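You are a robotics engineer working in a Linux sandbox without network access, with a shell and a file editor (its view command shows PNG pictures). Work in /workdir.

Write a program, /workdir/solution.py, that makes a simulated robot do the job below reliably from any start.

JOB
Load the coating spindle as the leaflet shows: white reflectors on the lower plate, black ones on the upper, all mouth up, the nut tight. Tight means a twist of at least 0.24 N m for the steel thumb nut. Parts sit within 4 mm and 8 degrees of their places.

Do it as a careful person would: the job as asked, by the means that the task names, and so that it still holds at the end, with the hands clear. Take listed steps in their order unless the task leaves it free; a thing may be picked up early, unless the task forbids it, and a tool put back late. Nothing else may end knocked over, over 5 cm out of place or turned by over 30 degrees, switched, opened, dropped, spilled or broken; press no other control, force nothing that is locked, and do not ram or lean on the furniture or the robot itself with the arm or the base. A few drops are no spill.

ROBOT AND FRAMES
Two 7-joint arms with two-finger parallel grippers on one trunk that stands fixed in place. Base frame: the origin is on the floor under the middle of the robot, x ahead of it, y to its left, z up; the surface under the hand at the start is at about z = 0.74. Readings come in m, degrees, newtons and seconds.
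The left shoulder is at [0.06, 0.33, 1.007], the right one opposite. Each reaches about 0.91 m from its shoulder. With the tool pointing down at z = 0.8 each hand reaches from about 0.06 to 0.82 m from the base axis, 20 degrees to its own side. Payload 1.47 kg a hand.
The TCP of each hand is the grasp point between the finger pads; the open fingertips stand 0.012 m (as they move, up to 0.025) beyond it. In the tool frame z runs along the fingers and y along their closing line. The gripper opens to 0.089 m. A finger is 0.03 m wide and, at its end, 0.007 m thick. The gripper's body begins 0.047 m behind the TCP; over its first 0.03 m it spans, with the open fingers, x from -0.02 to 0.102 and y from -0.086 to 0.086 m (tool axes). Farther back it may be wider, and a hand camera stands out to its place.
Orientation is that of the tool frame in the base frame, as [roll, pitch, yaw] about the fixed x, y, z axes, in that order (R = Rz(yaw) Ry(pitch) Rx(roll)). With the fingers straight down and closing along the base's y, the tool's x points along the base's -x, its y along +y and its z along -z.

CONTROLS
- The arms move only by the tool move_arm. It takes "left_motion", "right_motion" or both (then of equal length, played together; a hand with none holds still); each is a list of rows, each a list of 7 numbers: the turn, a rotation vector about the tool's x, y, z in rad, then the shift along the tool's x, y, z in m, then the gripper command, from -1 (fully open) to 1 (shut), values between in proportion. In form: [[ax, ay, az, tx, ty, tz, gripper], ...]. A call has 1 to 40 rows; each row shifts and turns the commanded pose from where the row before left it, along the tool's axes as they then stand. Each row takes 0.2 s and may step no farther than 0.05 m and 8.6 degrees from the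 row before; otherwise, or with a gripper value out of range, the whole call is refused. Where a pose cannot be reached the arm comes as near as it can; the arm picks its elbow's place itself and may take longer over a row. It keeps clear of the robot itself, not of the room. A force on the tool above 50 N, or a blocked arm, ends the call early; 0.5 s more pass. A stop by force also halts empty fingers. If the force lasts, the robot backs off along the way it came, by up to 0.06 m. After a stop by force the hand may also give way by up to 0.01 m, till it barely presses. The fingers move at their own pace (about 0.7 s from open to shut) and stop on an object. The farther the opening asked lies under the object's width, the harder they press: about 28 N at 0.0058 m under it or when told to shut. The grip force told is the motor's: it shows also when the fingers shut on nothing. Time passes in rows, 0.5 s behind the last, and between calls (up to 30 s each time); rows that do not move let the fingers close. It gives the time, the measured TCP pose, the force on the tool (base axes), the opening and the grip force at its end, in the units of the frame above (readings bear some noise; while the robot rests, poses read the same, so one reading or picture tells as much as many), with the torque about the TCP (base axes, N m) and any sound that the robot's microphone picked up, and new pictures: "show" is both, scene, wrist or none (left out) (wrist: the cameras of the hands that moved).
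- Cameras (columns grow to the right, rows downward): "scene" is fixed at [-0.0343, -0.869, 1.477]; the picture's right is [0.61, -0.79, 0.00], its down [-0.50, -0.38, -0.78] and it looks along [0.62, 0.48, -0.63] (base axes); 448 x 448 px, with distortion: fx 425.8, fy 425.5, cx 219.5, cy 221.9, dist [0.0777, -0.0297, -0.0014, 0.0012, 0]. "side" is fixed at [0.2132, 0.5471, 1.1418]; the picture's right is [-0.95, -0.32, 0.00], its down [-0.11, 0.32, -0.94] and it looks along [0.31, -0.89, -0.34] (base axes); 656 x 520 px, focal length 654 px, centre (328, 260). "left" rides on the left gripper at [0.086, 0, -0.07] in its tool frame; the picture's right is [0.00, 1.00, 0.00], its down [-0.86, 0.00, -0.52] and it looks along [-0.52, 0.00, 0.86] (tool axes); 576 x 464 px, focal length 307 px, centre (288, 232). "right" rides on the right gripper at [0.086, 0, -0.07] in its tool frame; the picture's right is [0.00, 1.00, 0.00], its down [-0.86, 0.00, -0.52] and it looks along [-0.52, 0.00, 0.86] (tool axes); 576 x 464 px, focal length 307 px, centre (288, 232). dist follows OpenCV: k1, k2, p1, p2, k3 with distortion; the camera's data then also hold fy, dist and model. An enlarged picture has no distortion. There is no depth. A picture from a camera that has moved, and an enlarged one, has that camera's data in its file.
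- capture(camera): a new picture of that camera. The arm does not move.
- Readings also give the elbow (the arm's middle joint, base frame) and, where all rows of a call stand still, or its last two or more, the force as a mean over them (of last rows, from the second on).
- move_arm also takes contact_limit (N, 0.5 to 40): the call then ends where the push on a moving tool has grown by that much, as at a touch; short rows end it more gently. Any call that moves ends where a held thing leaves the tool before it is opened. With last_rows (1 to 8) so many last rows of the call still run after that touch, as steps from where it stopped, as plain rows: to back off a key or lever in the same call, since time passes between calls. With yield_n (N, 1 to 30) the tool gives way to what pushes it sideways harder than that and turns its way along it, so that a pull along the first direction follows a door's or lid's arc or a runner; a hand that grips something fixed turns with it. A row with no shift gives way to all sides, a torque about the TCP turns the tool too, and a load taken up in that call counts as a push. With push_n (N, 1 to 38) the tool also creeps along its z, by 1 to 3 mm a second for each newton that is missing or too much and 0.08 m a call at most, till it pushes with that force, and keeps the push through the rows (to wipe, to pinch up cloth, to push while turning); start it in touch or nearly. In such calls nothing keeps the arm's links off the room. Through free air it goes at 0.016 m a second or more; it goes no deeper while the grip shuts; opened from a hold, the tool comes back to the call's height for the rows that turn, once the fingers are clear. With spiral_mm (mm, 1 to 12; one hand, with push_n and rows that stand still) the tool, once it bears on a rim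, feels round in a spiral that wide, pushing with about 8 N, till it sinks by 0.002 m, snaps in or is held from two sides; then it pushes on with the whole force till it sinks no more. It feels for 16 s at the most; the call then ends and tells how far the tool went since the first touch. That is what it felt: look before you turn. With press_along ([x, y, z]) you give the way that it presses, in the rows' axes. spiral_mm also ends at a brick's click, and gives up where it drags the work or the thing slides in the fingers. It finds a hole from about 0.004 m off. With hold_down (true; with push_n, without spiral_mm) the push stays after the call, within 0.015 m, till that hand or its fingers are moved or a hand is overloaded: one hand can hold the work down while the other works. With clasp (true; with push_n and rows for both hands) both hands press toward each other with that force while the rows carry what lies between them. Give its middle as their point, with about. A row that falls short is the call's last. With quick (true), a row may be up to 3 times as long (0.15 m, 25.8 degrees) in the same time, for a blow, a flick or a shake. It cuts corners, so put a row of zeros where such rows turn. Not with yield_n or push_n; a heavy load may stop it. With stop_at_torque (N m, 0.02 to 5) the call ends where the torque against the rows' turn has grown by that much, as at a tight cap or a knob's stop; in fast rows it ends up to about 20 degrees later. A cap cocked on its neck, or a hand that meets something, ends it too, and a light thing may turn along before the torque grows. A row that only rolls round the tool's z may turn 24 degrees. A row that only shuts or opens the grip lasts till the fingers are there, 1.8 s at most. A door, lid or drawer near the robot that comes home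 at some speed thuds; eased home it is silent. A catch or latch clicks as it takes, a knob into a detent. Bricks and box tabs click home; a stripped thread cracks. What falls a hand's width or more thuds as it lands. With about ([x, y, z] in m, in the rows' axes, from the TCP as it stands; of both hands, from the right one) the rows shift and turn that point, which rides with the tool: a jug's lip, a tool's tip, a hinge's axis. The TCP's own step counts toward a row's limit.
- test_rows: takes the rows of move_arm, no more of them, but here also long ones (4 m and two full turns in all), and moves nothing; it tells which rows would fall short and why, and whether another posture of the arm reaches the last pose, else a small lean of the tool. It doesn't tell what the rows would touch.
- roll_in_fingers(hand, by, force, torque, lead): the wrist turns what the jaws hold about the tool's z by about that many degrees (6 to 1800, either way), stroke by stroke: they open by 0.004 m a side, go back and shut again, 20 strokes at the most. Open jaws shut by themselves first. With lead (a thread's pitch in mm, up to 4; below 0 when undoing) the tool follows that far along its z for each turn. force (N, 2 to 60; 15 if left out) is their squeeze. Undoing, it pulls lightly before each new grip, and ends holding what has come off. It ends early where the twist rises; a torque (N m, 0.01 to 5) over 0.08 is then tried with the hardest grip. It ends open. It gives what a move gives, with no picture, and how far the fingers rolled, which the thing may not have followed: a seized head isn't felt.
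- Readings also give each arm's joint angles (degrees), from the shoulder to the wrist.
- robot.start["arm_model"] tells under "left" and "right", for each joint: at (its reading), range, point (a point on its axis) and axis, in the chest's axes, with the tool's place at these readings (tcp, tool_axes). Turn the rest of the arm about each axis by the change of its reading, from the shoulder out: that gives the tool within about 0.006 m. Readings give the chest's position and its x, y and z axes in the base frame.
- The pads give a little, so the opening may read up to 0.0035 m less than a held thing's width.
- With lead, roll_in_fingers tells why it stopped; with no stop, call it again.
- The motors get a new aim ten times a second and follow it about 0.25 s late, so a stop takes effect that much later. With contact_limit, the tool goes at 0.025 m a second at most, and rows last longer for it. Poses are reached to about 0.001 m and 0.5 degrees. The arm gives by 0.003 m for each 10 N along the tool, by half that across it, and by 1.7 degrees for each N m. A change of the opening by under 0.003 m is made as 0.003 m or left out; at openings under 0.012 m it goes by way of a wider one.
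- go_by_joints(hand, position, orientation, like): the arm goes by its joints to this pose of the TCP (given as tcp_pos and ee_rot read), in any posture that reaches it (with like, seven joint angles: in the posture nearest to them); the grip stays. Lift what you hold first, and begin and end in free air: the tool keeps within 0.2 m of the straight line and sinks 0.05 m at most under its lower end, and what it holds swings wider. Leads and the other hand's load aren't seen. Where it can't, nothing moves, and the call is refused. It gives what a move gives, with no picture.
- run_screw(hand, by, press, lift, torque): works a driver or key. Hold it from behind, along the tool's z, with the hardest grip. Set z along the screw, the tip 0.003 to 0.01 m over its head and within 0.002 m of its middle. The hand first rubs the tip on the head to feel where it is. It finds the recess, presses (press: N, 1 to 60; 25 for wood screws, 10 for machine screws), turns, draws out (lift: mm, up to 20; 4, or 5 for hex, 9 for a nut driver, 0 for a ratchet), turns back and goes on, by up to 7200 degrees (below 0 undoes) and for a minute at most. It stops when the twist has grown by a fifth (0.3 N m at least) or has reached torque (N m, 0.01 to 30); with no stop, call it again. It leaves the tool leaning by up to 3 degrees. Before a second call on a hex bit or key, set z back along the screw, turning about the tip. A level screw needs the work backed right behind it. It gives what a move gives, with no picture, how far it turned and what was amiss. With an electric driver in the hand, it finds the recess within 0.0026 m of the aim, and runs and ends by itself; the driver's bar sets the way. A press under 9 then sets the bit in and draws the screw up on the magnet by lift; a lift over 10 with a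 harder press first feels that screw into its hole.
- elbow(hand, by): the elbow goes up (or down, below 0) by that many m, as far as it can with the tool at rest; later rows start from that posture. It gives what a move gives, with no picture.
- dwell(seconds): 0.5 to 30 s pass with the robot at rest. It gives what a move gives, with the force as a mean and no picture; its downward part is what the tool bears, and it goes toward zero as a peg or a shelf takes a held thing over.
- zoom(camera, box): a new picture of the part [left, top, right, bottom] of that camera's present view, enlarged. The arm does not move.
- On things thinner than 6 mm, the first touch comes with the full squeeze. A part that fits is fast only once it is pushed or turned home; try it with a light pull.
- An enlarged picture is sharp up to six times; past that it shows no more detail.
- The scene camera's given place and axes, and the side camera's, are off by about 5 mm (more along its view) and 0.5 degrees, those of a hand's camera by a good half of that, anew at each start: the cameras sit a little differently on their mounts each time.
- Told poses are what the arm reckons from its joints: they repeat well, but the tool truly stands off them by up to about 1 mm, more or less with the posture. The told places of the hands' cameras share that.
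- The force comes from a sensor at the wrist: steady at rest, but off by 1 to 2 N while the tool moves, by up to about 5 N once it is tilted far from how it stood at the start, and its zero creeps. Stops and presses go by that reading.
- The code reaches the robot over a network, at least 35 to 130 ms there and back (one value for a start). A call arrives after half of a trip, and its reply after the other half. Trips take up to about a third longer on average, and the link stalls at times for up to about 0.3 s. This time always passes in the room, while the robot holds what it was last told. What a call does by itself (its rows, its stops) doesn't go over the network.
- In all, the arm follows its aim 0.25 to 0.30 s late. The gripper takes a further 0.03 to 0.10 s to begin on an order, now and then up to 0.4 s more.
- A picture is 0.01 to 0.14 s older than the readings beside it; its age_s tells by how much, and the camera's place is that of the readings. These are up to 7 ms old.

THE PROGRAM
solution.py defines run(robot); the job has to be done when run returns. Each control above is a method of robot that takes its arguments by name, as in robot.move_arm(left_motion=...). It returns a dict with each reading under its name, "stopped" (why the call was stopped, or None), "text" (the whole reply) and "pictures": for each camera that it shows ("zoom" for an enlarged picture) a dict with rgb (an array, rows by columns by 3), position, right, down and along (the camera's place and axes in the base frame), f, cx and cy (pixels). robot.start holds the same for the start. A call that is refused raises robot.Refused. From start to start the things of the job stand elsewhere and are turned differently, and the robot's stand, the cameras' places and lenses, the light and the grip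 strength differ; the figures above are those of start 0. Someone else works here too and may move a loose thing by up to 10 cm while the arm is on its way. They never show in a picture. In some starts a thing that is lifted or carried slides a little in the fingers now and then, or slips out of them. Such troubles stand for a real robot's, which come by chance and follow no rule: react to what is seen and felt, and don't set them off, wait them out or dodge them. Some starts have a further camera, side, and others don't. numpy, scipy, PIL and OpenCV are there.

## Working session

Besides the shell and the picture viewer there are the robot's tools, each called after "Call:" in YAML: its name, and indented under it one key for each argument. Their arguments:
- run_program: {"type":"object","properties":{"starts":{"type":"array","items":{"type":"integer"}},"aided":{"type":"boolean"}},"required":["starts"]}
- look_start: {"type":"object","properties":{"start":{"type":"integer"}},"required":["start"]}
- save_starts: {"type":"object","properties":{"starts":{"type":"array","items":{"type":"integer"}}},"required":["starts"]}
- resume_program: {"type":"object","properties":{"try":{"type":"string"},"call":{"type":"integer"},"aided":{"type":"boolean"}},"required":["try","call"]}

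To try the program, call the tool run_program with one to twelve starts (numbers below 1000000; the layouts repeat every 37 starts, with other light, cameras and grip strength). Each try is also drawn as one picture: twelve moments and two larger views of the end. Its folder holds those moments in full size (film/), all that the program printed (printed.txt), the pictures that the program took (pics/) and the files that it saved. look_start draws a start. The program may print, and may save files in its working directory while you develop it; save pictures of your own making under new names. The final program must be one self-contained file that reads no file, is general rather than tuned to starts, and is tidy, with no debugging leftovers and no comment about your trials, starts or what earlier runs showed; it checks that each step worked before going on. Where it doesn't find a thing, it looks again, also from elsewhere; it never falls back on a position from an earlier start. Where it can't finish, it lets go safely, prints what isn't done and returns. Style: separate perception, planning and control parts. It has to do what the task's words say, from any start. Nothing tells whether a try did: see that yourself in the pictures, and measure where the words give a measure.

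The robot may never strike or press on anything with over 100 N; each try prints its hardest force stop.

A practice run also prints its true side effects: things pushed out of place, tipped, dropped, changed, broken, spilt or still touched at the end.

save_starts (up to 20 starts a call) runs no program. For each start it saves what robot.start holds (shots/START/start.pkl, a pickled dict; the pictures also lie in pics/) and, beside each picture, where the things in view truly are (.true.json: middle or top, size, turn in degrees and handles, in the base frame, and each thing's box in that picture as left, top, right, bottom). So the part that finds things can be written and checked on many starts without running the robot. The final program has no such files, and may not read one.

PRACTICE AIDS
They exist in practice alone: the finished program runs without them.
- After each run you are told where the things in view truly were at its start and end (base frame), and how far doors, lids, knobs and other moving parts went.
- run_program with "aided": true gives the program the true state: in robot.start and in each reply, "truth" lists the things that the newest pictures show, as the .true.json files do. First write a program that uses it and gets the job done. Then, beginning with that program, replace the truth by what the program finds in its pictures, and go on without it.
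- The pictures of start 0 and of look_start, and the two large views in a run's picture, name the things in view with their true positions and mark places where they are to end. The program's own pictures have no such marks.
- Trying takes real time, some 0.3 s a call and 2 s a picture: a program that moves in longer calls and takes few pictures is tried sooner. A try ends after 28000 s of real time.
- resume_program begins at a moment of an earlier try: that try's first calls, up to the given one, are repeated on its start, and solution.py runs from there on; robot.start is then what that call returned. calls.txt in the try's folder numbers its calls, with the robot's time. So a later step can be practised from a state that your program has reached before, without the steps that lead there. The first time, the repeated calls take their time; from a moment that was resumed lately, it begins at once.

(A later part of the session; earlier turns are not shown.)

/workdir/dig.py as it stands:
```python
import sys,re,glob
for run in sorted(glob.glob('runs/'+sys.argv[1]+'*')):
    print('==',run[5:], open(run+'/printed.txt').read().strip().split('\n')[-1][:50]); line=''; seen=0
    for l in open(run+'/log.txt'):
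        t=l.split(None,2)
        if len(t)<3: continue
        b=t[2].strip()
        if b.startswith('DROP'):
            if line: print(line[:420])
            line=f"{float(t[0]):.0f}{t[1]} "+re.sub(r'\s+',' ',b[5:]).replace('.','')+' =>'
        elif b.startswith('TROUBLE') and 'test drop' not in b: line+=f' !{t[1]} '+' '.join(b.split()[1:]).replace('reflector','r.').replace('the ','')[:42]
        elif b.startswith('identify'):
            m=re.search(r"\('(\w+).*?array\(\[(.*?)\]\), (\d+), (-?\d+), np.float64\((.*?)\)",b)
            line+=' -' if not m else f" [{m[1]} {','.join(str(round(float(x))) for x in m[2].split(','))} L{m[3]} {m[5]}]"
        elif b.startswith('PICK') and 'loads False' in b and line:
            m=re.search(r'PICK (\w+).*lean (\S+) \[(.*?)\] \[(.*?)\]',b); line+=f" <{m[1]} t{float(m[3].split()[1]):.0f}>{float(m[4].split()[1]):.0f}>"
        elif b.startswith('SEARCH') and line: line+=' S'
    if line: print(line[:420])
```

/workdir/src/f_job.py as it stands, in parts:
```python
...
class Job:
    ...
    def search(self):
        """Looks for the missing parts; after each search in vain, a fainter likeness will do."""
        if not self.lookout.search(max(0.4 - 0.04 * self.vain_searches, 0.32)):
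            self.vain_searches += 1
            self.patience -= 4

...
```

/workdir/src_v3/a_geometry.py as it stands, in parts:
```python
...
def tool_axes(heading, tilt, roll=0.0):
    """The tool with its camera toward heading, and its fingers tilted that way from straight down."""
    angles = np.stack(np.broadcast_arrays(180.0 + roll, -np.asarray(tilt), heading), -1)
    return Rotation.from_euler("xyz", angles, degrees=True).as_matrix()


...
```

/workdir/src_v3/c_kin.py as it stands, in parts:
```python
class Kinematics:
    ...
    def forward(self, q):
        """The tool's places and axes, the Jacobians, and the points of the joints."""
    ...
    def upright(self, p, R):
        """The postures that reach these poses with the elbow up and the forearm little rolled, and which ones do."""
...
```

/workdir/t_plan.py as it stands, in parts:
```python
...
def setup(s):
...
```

```bash
cd /workdir; python3 dig.py 025; grep -h -E "TEXT.*(stopped|blocked)" -B2 runs/025_start3/log.txt runs/025_start16/log.txt | grep -E "travel|TEXT" | cut -c1-200 | head -24
```

```text
== 025_start13 Not done: load a white reflector, load a white ref
103#58 1 brass spacer mid [ -9 7 166] => S [brass 581,-364,784 L28 0.56] <brass t-2>25> !#85 brass spacer isn't where it was S - [brass 581,-364,784 L28 0.55] <brass t2>25> [brass 643,-226,751 L0 0.67] !#138 brass spacer has left fingers S [brass 621,-204,752 L89 0.57] <brass t-36>45> [brass 635,-197,751 L1 0.68] [thumb 365,-115,751 L48 0.32]
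483#269 5 white reflector route [-64 36 84] => S [white 501,-339,757 L59 0.63] <white t-17>40> !#298 white r. isn't where it was S [white 501,-339,758 L59 0.63] <white t39>-20> [white 439,-303,756 L0 0.74] !#376 fingers missed tier plate - !#388 tier plate isn't where it was [tier 697,-519,753 L0 0.62] <tier t-0>-0>
710#422 6 tier plate stand [-90 -7 165] => !#435 a white r. isn't seen on its peg any more S - [tier 434,-392,760 L14 0.56] [white 499,-327,765 L160 0.59] - [black 461,-466,758 L18 0.36] [white 622,-435,789 L68 0.36] [white 314,248,752 L69 0.3] [white 717,-197,759 L59 0.59] [white 622,-435,789 L68 0.36] - [black 458,-458,790 L178 0.32] - [thumb 433,-390,768 L11 0.37] [thumb 714,-185,757 L112 0.32] <white t-2>60> [whi
== 025_start16 Not done: load a shield disc, load a lot ring, loa
379#278 12 shield disc route [-34 47 172] => !#291 a black r. isn't seen on its peg any more S [black 568,-321,757 L60 0.47] - - - - - - - - - - - <black t-10>-5> [black 470,-322,757 L59 0.54] <black t-42>15> [black 469,-324,756 L0 0.6] S - - - - - - - - - - - - S - - - - - - - - - - - -
== 025_start25 Not done: load a white reflector, load a white ref
67#36 0 tier plate route [ 33 -58 171] => S - - [tier 699,-428,754 L175 0.46] [brass 785,-408,751 L1 0.62] <brass t-0>-0> !#102 part that is needed can't be taken [tier 699,-428,755 L7 0.59] <tier t-6>-0> [tier 586,-658,753 L0 0.62]
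310#178 2 white reflector mid [37 39 68] => S - - - - - - - - - - - - !#300 arm falls short of its aim !#301 arm falls short of its aim [white 490,30,756 L0 0.75] !#327 arm falls short of its aim !#328 arm falls short of its aim [white 657,-159,757 L1 0.69] !#354 arm falls short of its aim !#355 arm falls short of its aim [white 656,-159,756 L1 0.7] !#381 arm falls short of its aim !#382 arm falls short of its aim [w
== 025_start3 Not done: load a brass spacer, load a black reflec
103#59 1 brass spacer route [-36 -16 166] => S - - - [brass 214,-442,754 L90 0.31] - - - - - - - - <brass t-0>-0>
454#276 5 white reflector route [-152 105 73] => S - - [white 493,-212,758 L59 0.59] - [brass 213,-444,755 L90 0.32] - - - - [brass 213,-441,755 L90 0.3] - - <white t-34>25> !#386 arm was stopped: stopped (right hand): arm <white t24>-35> [white 484,-209,756 L0 0.76] !#454 white r. sits askew in fingers [white 469,-302,756 L0 0.73] S - - - - - - - - - - - - S - - - [brass 213,-448,750 L89 0.3] - - - - - - [brass 214,
== 025_start8 Not done: load a brass spacer, load a black reflec
162#92 3 white reflector route [ -3 210 103] => S [white 616,-140,758 L60 0.59] <white t-30>30> [white 636,-197,756 L0 0.72]
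306#188 5 white reflector stand [-59 -45 53] => S [white 528,-456,758 L59 0.49] <white t-19>40> !#218 white r. isn't where it was S [white 528,-456,758 L60 0.5] <white t19>-35> [white 443,-344,757 L3 0.56]
502#311 7 brass spacer route [-119 -86 100] => S [brass 570,-351,815 L11 0.32] - - [brass 494,-479,766 L18 0.39] - - - - - - - - [brass 495,-479,755 L2 0.46] <brass t-0>-0> !#426 brass spacer isn't where it was - S - - - - - - - - - - - - [brass 491,-480,755 L2 0.46] <brass t-4>-5> !#546 fingers met something on their way down to [brass 495,-478,755 L2 0.46] !#556 brass spacer isn't where it was [black 507,-480,754 L
 170.8 #96    travel 76 top 986.32 to [ 284.81 -296.77  986.32] [-26.39  30.     0.  ]
 174.8 #97    TEXT ['the right forearm leant on something, up to 42 N', 'hardest press of base, trunk or arm so far: 38 N', 'stopped (right hand): the arm was blocked (forearm on something outside); t
 177.6 #99    travel 102 top 986.32 to [ 186.2  -225.52  986.32] [-26.39  30.     0.  ]
 182.0 #100    TEXT ['the right forearm leant on something, up to 67 N', 'hardest press of base, trunk or arm so far: 38 N', 'stopped (right hand): the arm was blocked (forearm on something outside); 
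 185.4 #102    travel 160 top 986.32 to [164.2  -96.36 986.32] [35.54 30.    0.  ]
 191.9 #103    TEXT ['the right forearm leant on something, up to 76 N', 'hardest press of base, trunk or arm so far: 38 N', 'stopped (right hand): the arm was blocked (forearm on something outside); 
 193.8 #105    travel 88 top 986.32 to [  54.92 -149.84  986.32] [35.54 30.    0.  ]
 197.1 #106    TEXT ['the right forearm leant on something, up to 45 N', 'hardest press of base, trunk or arm so far: 38 N', 'stopped (right hand): the arm was blocked (forearm on something outside); 
 199.1 #108    travel 58 top 986.50 to [ 207.2  -225.4   986.32] [35.54 30.    0.  ]
 201.5 #109    TEXT ['the right forearm leant on something, up to 34 N', 'hardest press of base, trunk or arm so far: 38 N', 'stopped (right hand): the arm was blocked (forearm on something outside); 
 201.5 #109    travel 16 top 986.32 to [ 342.57 -121.49  986.32] [58.23 30.    0.  ]
 204.9 #110    TEXT ['the right forearm leant on something, up to 30 N', 'hardest press of base, trunk or arm so far: 38 N', 'stopped (right hand): the arm was blocked (forearm on something outside); 
 204.9 #110    travel 73 top 986.32 to [ 41.34 -76.09 986.32] [58.23 30.    0.  ]
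 207.4 #111    TEXT ['the right forearm leant on something, up to 50 N', 'hardest press of base, trunk or arm so far: 49 N', 'stopped (right hand): the arm was blocked (forearm on something outside); 
 209.0 #113    travel 38 top 986.32 to [210.98 -87.05 986.32] [58.23 30.    0.  ]
 210.1 #114    TEXT ['the right forearm leant on something, up to 20 N', 'hardest press of base, trunk or arm so far: 49 N', 'stopped (right hand): the arm was blocked (forearm on something outside); 
 210.1 #114    travel 37 top 986.32 to [ 366.47 -291.56  986.32] [-100.   30.    0.]
 212.9 #115    TEXT ['the right forearm leant on something, up to 41 N', 'hardest press of base, trunk or arm so far: 49 N', 'stopped (right hand): the arm was blocked (forearm on something outside); 
 271.7 #151    travel 76 top 986.32 to [ 284.81 -296.77  986.32] [-26.39  30.     0.  ]
 275.7 #152    TEXT ['the right forearm leant on something, up to 44 N', 'hardest press of base, trunk or arm so far: 49 N', 'stopped (right hand): the arm was blocked (forearm on something outside); 
 278.6 #154    travel 103 top 986.32 to [ 186.2  -225.52  986.32] [-26.39  30.     0.  ]
 282.1 #155    TEXT ['the right forearm leant on something, up to 74 N', 'hardest press of base, trunk or arm so far: 49 N', 'stopped (right hand): the arm was blocked (forearm on something outside); 
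 285.6 #157    travel 160 top 986.60 to [164.2  -96.36 986.32] [35.54 30.    0.  ]
 293.2 #158    TEXT ['the right forearm leant on something, up to 53 N', 'hardest press of base, trunk or arm so far: 49 N', 'stopped (right hand): the arm was blocked (forearm on something outside); 
```

```bash
cd /workdir
grep -h "TRUTH shield" runs/025_start16/log.txt | tail -2 | cut -c1-110; for r in 025_start3:103:175 025_start25:310:375 025_start16:379:450; do IFS=: read a b c <<< $r; echo == $a; awk -v b=$b -v c=$c '$1>b && $1<c' runs/$a/log.txt | grep -E "hints|identify|close|  stray" | cut -c1-150 | awk '/stray/{n++; if(n>2) next} /identify/{n=0} /close/{printf "%s ",$4; next} {print}' | head -12; done
python3 - <<'E'
from t_plan import *
sc,pl=setup(3); K=pl.kinematics
for p,h in (([.2848,-.2968,.986],-26.4),([.1862,-.2255,.986],-26.4),([.3426,-.1215,.986],58.2),([.366,-.2916,.986],-100),([.45,-.33,.986],0),([.36,-.385,.77],-10),([.313,-.5,.77],-35)):
    q,ok=K.upright(np.array([p]),tool_axes(np.array([h]),30 if p[2]>.9 else 0)); J=K.forward(q)[3][0]; print(p,ok,np.degrees(q[0]).round(),'elbow',J[3],'wrist',J[5])
E
```

```text
 380.5 #279    TRUTH shield disc [ 634. -144.  777.] yaw 19.00 tilt 146 from tcp [  18.71 -148.35  162.62]
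 381.5 #280    TRUTH shield disc [ 654. -115.  747.] yaw 27.00 tilt 180 from tcp [  40.82 -175.83  192.46]
== 025_start3
 139.9 #76    hints [(0.5, array([ 238., -579.])), (0.46, array([ 232., -650.])), (0.46, array([ 236., -730.])), (0.41, array([ 226., -413.])), (0.39,
25 26 27  152.6 #82       stray brass spacer 0.22 [ 193.31 -547.56  749.26] 95.29 0.95 0.18
 152.6 #82       stray brass spacer 0.21 [ 216.84 -533.88  755.68] 89.73 85.54 0.21
 152.6 #82    identify [ 237.5  -578.75  740.  ] None
28 29 30  162.1 #90       stray brass spacer 0.27 [ 223.08 -667.09  749.83] 90.74 -161.79 0.19
 162.1 #90       stray brass spacer 0.27 [ 220.59 -654.53  749.91] 87.44 -176.55 0.19
 162.1 #90    identify [ 232.5 -650.   740. ] None
31 32 33  170.8 #96       stray brass spacer 0.30 [ 200.59 -702.84  747.95] 93.46 -178.48 0.28
 170.8 #96       stray brass spacer 0.29 [ 200.53 -702.76  748.32] 92.96 -179.66 0.27
 170.8 #96    identify [ 236.25 -730.    740.  ] None
== 025_start25
 345.7 #196    hints [(0.45, array([ 238., -576.])), (0.41, array([234., -56.])), (0.38, array([ 231., -650.])), (0.35, array([ 239., -200.])), (0.33,
67 68 69  357.2 #202       stray white reflector 0.29 [ 227.   -609.19  755.13] 62.85 179.07 0.19
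 357.2 #202       stray white reflector 0.29 [ 224.88 -555.16  758.1 ] 62.03 -169.81 0.15
 357.2 #202    identify [ 237.5  -576.25  740.  ] None
70  367.6 #207    identify [233.75 -56.25 740.  ] None
71 72 == 025_start16
74 79 81 83  415.7 #303    hints [(0.7, array([ 564., -338.])), (0.45, array([ 238., -576.])), (0.38, array([ 232., -730.])), (0.37, array([ 239., -200.])), (0.36
91 92 93  425.1 #309       stray black reflector 0.53 [ 567.91 -320.52  757.06] 59.77 -128.16 0.41
 425.1 #309       stray black reflector 0.47 [ 567.51 -322.06  760.44] 60.67 -138.61 0.24
 425.1 #309    identify [ 563.75 -337.5   740.  ] ('black reflector', array([ 567.91, -320.52,  757.06]), 60, -128, np.float64(0.47))
95 96 97  436.9 #315       stray shield disc 0.21 [ 193.3  -566.96  742.53] 10.98 -56.13 0.12
 436.9 #315    identify [ 237.5  -576.25  740.  ] None
98 99 100  443.4 #321       stray shield disc 0.22 [ 195.52 -764.25  741.4 ] 7.63 118.31 0.12
 443.4 #321    identify [ 232.5 -730.   740. ] None
101 [0.2848, -0.2968, 0.986] [ True] [ 29. -78.   3. 170. -23.  72.  61.] elbow [-0.18 -0.46  1.12] wrist [ 0.12 -0.29  1.18]
[0.1862, -0.2255, 0.986] [ True] [ 83. -71.   2. 164. -26.  98. 109.] elbow [ 0.03 -0.59  1.15] wrist [ 0.06 -0.24  1.21]
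[0.3426, -0.1215, 0.986] [ True] [ 33. -45.  -2. 161.  19.  38. -39.] elbow [-0.08 -0.42  1.25] wrist [ 0.21 -0.24  1.17]
[0.366, -0.2916, 0.986] [ True] [ 25. -20.   1. 135. -24.  84. 132.] elbow [ 0.01 -0.35  1.3 ] wrist [ 0.32 -0.2   1.23]
[0.45, -0.33, 0.986] [ True] [ -0. -37.   0. 158.  -0.  29.   0.] elbow [-0.07 -0.33  1.27] wrist [ 0.26 -0.33  1.16]
[0.36, -0.385, 0.77] [ True] [-10.  -5.   0. 163.  -0.  23.  -0.] elbow [ 0.09 -0.33  1.3 ] wrist [ 0.29 -0.37  1.02]
[0.313, -0.5, 0.77] [ True] [-34.  -5.   0. 163.  -0.  23.   1.] elbow [ 0.08 -0.34  1.3 ] wrist [ 0.25 -0.46  1.02]
```

View /workdir/runs/025_start3/film.png

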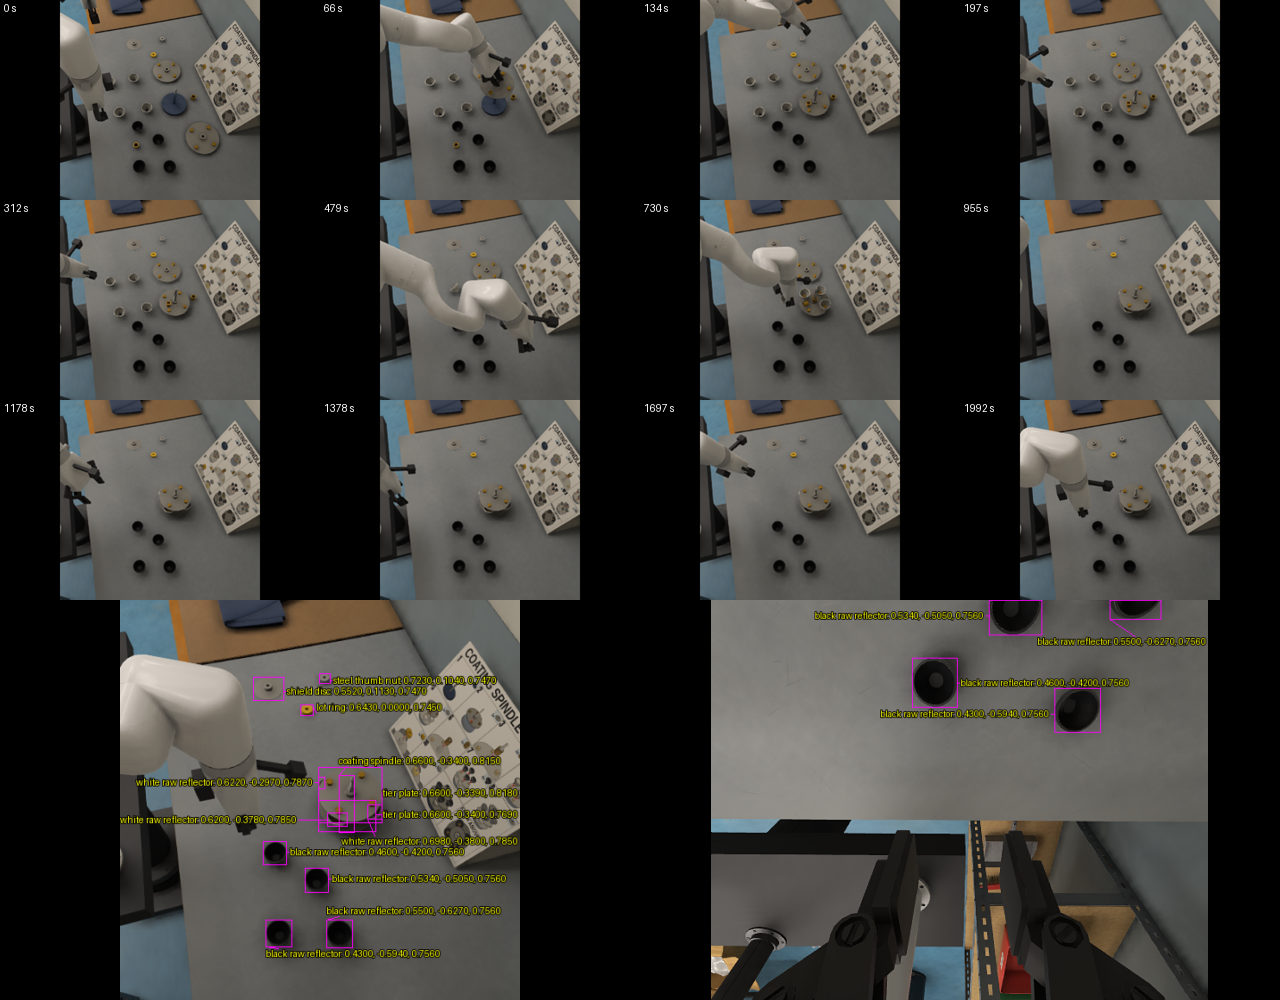

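```bash
cd /workdir && python3 - <<'E'
from t_plan import *
import glob,re
sc,pl=setup(3); K=pl.kinematics
Q=[];W=[]
for f in glob.glob('runs/02[134]_start*/log.txt'):
    last=''
    for l in open(f):
        if ' travel ' in l: last=re.sub(r'\s+',' ',l.split(' to ')[1].strip())
        m=re.search(r'leg \[(.*?)\]',l)
        if m: Q.append([float(x) for x in m[1].split()]); W.append(last)
J=K.forward(np.radians(Q))[3][:,3]
print(len(J),np.percentile(J[:,0],[0,1,2,5,10]))
seen=set()
for i in np.argsort(J[:,0])[:150]:
    if W[i][:12] not in seen and len(seen)<10: seen.add(W[i][:12]); print(J[i],Q[i],W[i])
SURVEY = [(0.47, -0.62, -130), (0.72, -0.62, -25), (0.74, -0.33, 0), (0.70, -0.04, 25), (0.47, -0.04, 110),(0.50, -0.33, 80)]
SECOND_LOOK = [(0.58, -0.48, -60), (0.58, -0.2, 0), (0.36, -0.33, -100), (0.45, -0.85, -60), (0.66, -0.78, -40),(0.80, -0.48, -10), (0.80, -0.18, 10), (0.62, 0.16, 40), (0.40, 0.20, 70)]
for x,y,h in SURVEY+SECOND_LOOK:
    R=tool_axes(h,30); p=np.array([x,y,1.09])-R@[0.086,0,-0.07]; q,ok=K.upright(p[None],R[None]); print((x,y,h),ok,K.forward(q)[3][0,3],end='; ')
E
```

```text
1630 [-0.23 -0.15 -0.06  0.01  0.06]
[-0.23 -0.28  1.  ] [-9.0, -102.0, 0.0, 177.0, -0.0, 75.0, -0.0] [ 259.44 -363.36 986.47] [-9.52 30. 0. ]
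[-0.23 -0.28  0.99] [-9.0, -104.0, 0.0, 177.0, -0.0, 77.0, 0.0] [ 254.41 -362.3 986.47] [-9.45 30. 0. ]
[-0.23 -0.28  1.  ] [-10.0, -102.0, 0.0, 177.0, 0.0, 76.0, 0.0] [ 257.17 -364.56 986.47] [-9.96 30. 0. ]
[-0.23 -0.28  1.  ] [-10.0, -102.0, -0.0, 177.0, -0.0, 75.0, -0.0] [ 259.54 -364.06 986.47] [-9.71 30. 0. ]
[-0.23 -0.28  1.  ] [-10.0, -102.0, -0.0, 177.0, -0.0, 75.0, 0.0] [ 258.3 -363.96 986.47] [-9.74 30. 0. ]
[-0.23 -0.32  1.08] [-2.0, -85.0, 0.0, 175.0, 0.0, 60.0, 0.0] [ 302.96 -338.53 986.54] [-2.03 30. 0. ]
[-0.22 -0.37  1.1 ] [8.0, -82.0, 0.0, 174.0, 1.0, 57.0, -1.0] [ 309.35 -290.79 986.44] [ 9.01 30. 0. ]
[-0.22 -0.37  1.11] [8.0, -80.0, 1.0, 174.0, 0.0, 56.0, -1.0] [ 335.25 -134.81 986.44] [ 9.01 30. 0. ]
[-0.22 -0.37  1.11] [8.0, -80.0, 0.0, 174.0, 0.0, 56.0, -0.0] [ 315.21 -292.28 986.47] [ 8.4 30. 0. ]
[-0.21 -0.37  1.11] [8.0, -79.0, 0.0, 174.0, 0.0, 55.0, -0.0] [ 316.44 -292.21 986.47] [ 8.38 30. 0. ]
(0.47, -0.62, -130) [ True] [ 0.18 -0.37  1.28]; (0.72, -0.62, -25) [ True] [ 0.2  -0.39  1.26]; (0.74, -0.33, 0) [ True] [ 0.18 -0.33  1.28]; (0.7, -0.04, 25) [ True] [ 0.19 -0.27  1.27]; (0.47, -0.04, 110) [ True] [ 0.13 -0.31  1.3 ]; (0.5, -0.33, 80) [ True] [ 0.09 -0.34  1.3 ]; (0.58, -0.48, -60) [ True] [ 0.1  -0.33  1.3 ]; (0.58, -0.2, 0) [ True] [ 0.05 -0.33  1.3 ]; (0.36, -0.33, -100) [ True] [ 0.02 -0.35  1.3 ]; (0.45, -0.85, -60) [ True] [ 0.12 -0.4   1.29]; (0.66, -0.78, -40) [ True] [ 0.21 -0.44  1.24]; (0.8, -0.48, -10) [ True] [ 0.24 -0.37  1.24]; (0.8, -0.18, 10) [ True] [ 0.24 -0.29  1.24]; (0.62, 0.16, 40) [ True] [ 0.19 -0.21  1.25]; (0.4, 0.2, 70) [ True] [ 0.11 -0.27  1.29]; 
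```

```bash
cd /workdir; ls; wc -l src/*; cat build.sh
```

```text
X0.pkl
X1.pkl
__pycache__
body.py
build.sh
devlib.py
dig.py
dv.py
geo.py
geo2.py
geo3.py
kin.py
lay.py
lg.sh
m.png
m1.png
meas.py
mont.py
nr.pkl
ov.py
p1.txt
p2.txt
pics
runs
shots
solution.py
src
src_v1
src_v2
src_v3
start0
sub.py
t_25.py
t_fits.py
t_marg.py
t_n.py
t_nr.py
t_plan.py
t_r.py
t_res.py
t_s.py
t_s2.py
t_s3.py
t_spot.py
t_survey.py
t_up.py
t_w.py
x_drop.py
x_exp.py
    59 src/a2_shapes.py
   257 src/a3_parts.py
    91 src/a_geometry.py
   296 src/b2_spot.py
   119 src/b3_stray.py
   116 src/b_view.py
    53 src/c_kin.py
   417 src/d_plan.py
   203 src/e2_lookout.py
   220 src/e_arm.py
   226 src/f_job.py
    51 src/z_debug.py
  2108 total
#!/bin/bash
cd /workdir
F="src/a_geometry.py src/a2_shapes.py src/a3_parts.py src/b_view.py src/b2_spot.py src/b3_stray.py src/c_kin.py src/d_plan.py src/e_arm.py src/e2_lookout.py src/f_job.py"
if [ "$1" = final ]; then cat $F | grep -v '#DBG' > solution.py; else cat $F src/z_debug.py $1 > solution.py; fi
python3 -m py_compile solution.py && wc -l solution.py
```

```bash
cd /workdir; cat src/f_job.py
```

```text
TABLE_HEIGHT = 0.74
TIGHT = 0.24
PATIENCE = 24  # so many steps in a row may leave the load as it was


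class Job:
    """Loads the spindle one transfer at a time, each planned from what was last seen."""

    def __init__(self, robot):
        self.arm, self.idle_arm = Arm(robot, "right"), Arm(robot, "left")
        self.scene = Scene(TABLE_HEIGHT)
        self.lookout = Lookout(self.arm, self.scene)
        self.patience, self.vain_searches = PATIENCE, 0
        self.surveyed = self.inspected = self.tight = False

    def park_idle_arm(self):
        self.idle_arm.rise(0.05)
        self.idle_arm.move(Frame(np.array([0.35, 0.5, 1.15]), self.idle_arm.pose.R), step=0.045)

    def pick(self, move):
        """Takes the part, after a last look at it from close by."""
        arm, scene, part, kind, way = self.arm, self.scene, move.part, move.part.kind, way_up(move.pick)
        dbg("PICK", kind.name, part.pose.p * 1000, "lean", part.pose.lean, np.array(attitude(move.pick.R)), np.array(attitude(move.place.R)), "loads", bool(move.seat), move.cost) #DBG
        scene.failed_grips.append(move.pick)
        arm.open_in_free_air(scene, move.width + CLEARANCE)
        arm.travel(scene, move.pick.shifted(HOVER * way))
        grip = move.pick.shifted(self.lookout.last_look(part))
        if not arm.planner.has_room(scene.changed(without=[part]), grip, move.width):
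            raise Trouble(f"the hand has no room at the {kind.name}")
        (arm.settle if kind is NUT else arm.move)(grip.shifted((scene.unseen + 3 * MM) * way))
        try:
            if not arm.descend(grip.p[2], way=way):
                raise Trouble(f"the fingers met something on their way down to the {kind.name}")
            arm.grasp(part, move.width)
        except Trouble:
            part.sure = False
            arm.move(grip.shifted(HOVER * way))
            raise
        scene.failed_grips.pop()
        scene.remove(part)

    def line_up(self, move):
        """Brings the held part to just over its peg or the shaft; gives the tool's pose with the part seated."""
        arm, scene, kind, seat = self.arm, self.scene, move.part.kind, move.seat
        mark, target = (PEG, seat) if kind.shape is REFLECTOR else (TIP, scene.spindle.pose)
        depth = target.p[2] + mark.height - seat.p[2]
        entry = holding_pose(kind, arm.in_hand, seat, move.place).shifted(depth * UP)
        stand = arm.planner.sighting_pose(scene, arm.camera, entry, mark, target)
        dbg("   stand", rel(stand, entry)[:3] if stand else None) #DBG
        arm.travel(scene, stand or entry.shifted(0.02 * UP))
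        self.lookout.measure_hold()
        if stand:
            view = arm.zoom(target.p + mark.height * UP, 0.014)
            fit = fit_mark(view, mark, target)
            dbg_view(view, "mark", [(mark, fit.pose, (0, 0, 255))]) #DBG
            dbg("   mark", rel(fit.pose, target), fit.score, fit.seen) #DBG
            if fit.score > 0.45 and fit.seen > 24:
                seat = seat.shifted((fit.pose.p - target.p) * [1, 1, 0])
        goal = holding_pose(kind, arm.in_hand, seat, arm.pose)
        off_centre = kind is NUT and (np.hypot(*arm.in_hand.p[:2]) > 2 * MM or arm.in_hand.lean < 178)
        if off_centre or not arm.planner.has_room(scene, goal, kind.width):
            raise Trouble(f"the {kind.name} sits askew in the fingers")
        over = goal.shifted((depth + 3 * MM) * UP)
        arm.move(Frame(np.r_[over.p[:2], max(arm.pose.p[2], over.p[2] + 8 * MM)], over.R), step=0.02)
        arm.settle(over)
        return goal

    def load(self, move):
        """Slides the held part onto its seat, lets go, and checks that it sits there; the nut is started instead."""
        arm, kind = self.arm, move.part.kind
        for attempt in range(3):
            height = self.line_up(move).p[2] + (THREAD_START if kind is NUT else 0)
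            if arm.descend(height, beyond=2 * MM):
                break
            if attempt:
                arm.feel_for_hole()
                if arm.descend(height, beyond=2 * MM):
                    break
        else:
            raise Trouble(f"the {kind.name} doesn't go down to its seat")
        if kind is NUT:
            self.scene.loaded.append(Part(NUT, move.seat.shifted(THREAD_START * UP)))
            arm.roll(720, 1.5 * TIGHT)
            return
        arm.release()
        arm.rise(HOVER)
        seated = find_seated(arm.look(), kind, move.seat)
        if not seated:
            raise Trouble(f"the {kind.name} isn't seen on its seat")
        self.scene.loaded.append(seated)

    def put_down(self, move):
        """Lowers the held part to the table and lets go."""
        arm, scene, kind = self.arm, self.scene, move.part.kind
        pose = move.place @ arm.in_hand
        arm.travel(scene, move.place.shifted((scene.unseen + 4 * MM) * UP))
        arm.descend(move.place.p[2], beyond=1.5 * MM)
        if arm.pose.p[2] > move.place.p[2] + 12 * MM:
            scene.blocked.append(pose.p)
            raise Trouble(f"something is in the way of putting the {kind.name} down")
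        if scene.stands_on_table(pose):
            pose = Frame(np.r_[pose.p[:2], scene.table], turn("z", pose.yaw))
        scene.loose.append(Part(kind, pose, sure=move.part.sure))
        arm.release()

    def carry(self, move):
        """Makes the transfer; where the planner has found none, looks the table over afresh."""
        self.inspected = False
        if move is None:
            self.patience -= 5
            self.lookout.look_over(SURVEY)
            for part in self.scene.strays():
                part.sure = False
            raise Trouble("the part that is needed can't be taken")
        self.pick(move)
        (self.load if move.seat else self.put_down)(move)

    def free_hand(self):
        """Puts down what the hand still holds after a setback."""
        move = self.arm.planner.way_out(self.scene, self.arm.hand())
        if move is None:
            raise Trouble(f"there is no place to put the {self.arm.kind.name} down")
        self.put_down(move)

    def straddle_nut(self):
        """Sets the open fingers round the nut on the thread; gives how high over its seat it stands."""
        arm, scene, nut = self.arm, self.scene, self.scene.loaded[-1]
        _, (seat,) = scene.changed(without=[nut]).open_seats()
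        if nut.distance(arm.pose.p) > 5 * MM:
            arm.open_in_free_air(scene, NUT.opening)
            arm.travel(scene, grip_pose(NUT, nut.pose.p, bearing(seat.p - arm.kinematics.shoulder), 0).shifted(0.02 * UP))
        gap = self.lookout.measure_nut(nut, seat)
        arm.settle(grip_pose(NUT, nut.pose.p, attitude(arm.pose.R)[0], 0))
        return gap

    def tighten(self):
        """Runs the nut farther down its thread; once it is seated, measures the twist that it withstands."""
        arm = self.arm
        self.straddle_nut()
        if not arm.roll(1800, 1.5 * TIGHT):
            return
        if self.straddle_nut() > 1.5 * MM:
            raise Trouble("the nut has stopped short of its seat")
        arm.grasp(self.scene.loaded[-1], NUT.width)
        try:
            twist = arm.twist(1.3 * TIGHT)
        finally:
            arm.release()
        self.tight = twist > 1.1 * TIGHT
        print(f"The nut withstands a twist of {twist:.2f} N m.")

    def search(self):
        """Looks for the missing parts; after each search in vain, a fainter likeness will do."""
        if not self.lookout.search(max(0.4 - 0.04 * self.vain_searches, 0.32)):
            self.vain_searches += 1
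            self.patience -= 4

    def step(self):
        """Does the one thing that is to be done next."""
        scene, planner = self.scene, self.arm.planner
        dbg_state(self) #DBG
        if not scene.missing():
            self.vain_searches = 0
        if not self.surveyed:
            self.lookout.survey()
            self.surveyed = True
        elif self.arm.kind:
            self.free_hand()
        elif len(scene.loaded) == len(STEPS):
            self.tighten()
        elif scene.open_tier() and not self.inspected and (scene.missing() or len(scene.open_tier()) == len(PEGS)):
            self.inspected = True
            self.lookout.inspect_tier()
        elif unsure := [part for part in scene.loose if not part.sure]:
            self.lookout.make_sure(unsure[0])
        elif scene.missing() and not self.vain_searches:
            self.search()
        elif scene.strays():
            self.carry(planner.tidy_up(scene))
        elif not any(part.kind is scene.open_seats()[0] for part in scene.loose):
            self.search()
        else:
            self.carry(planner.next_move(scene))

    def withdraw(self):
        """Leaves the hand empty and clear of the work."""
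        arm = self.arm
        if arm.kind:
            with suppress(Trouble):
                self.free_hand()
        if arm.kind:
            with suppress(Trouble):
                arm.descend(self.scene.table)
            with suppress(Trouble):
                arm.release()
        with suppress(Trouble):
            arm.rise(HOVER)
        with suppress(Trouble):
            arm.travel(self.scene, Frame(np.array([0.42, -0.45, self.scene.table + 0.3]), tool_axes(0, 0)))

    def run(self):
        """Works on till the nut is tight, or till many steps in a row have brought the load no farther."""
        with suppress(Trouble):
            self.park_idle_arm()
        most_loaded = 0
        while not self.tight and self.patience > 0:
            self.patience -= 1
            try:
                self.step()
            except Trouble as trouble:
                print(f"Setback: {trouble}.")
                dbg("TROUBLE", trouble) #DBG
            if len(self.scene.loaded) > most_loaded:
                most_loaded, self.patience = len(self.scene.loaded), PATIENCE
        self.withdraw()
        if self.tight:
            print("The spindle is loaded and the nut is tight.")
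        else:
            left = [f"load a {kind.name}" for kind, _ in STEPS[len(self.scene.loaded):]]
            print("Not done:", ", ".join(left + ["tighten the nut"]))


def run(robot):
    Job(robot).run()
```

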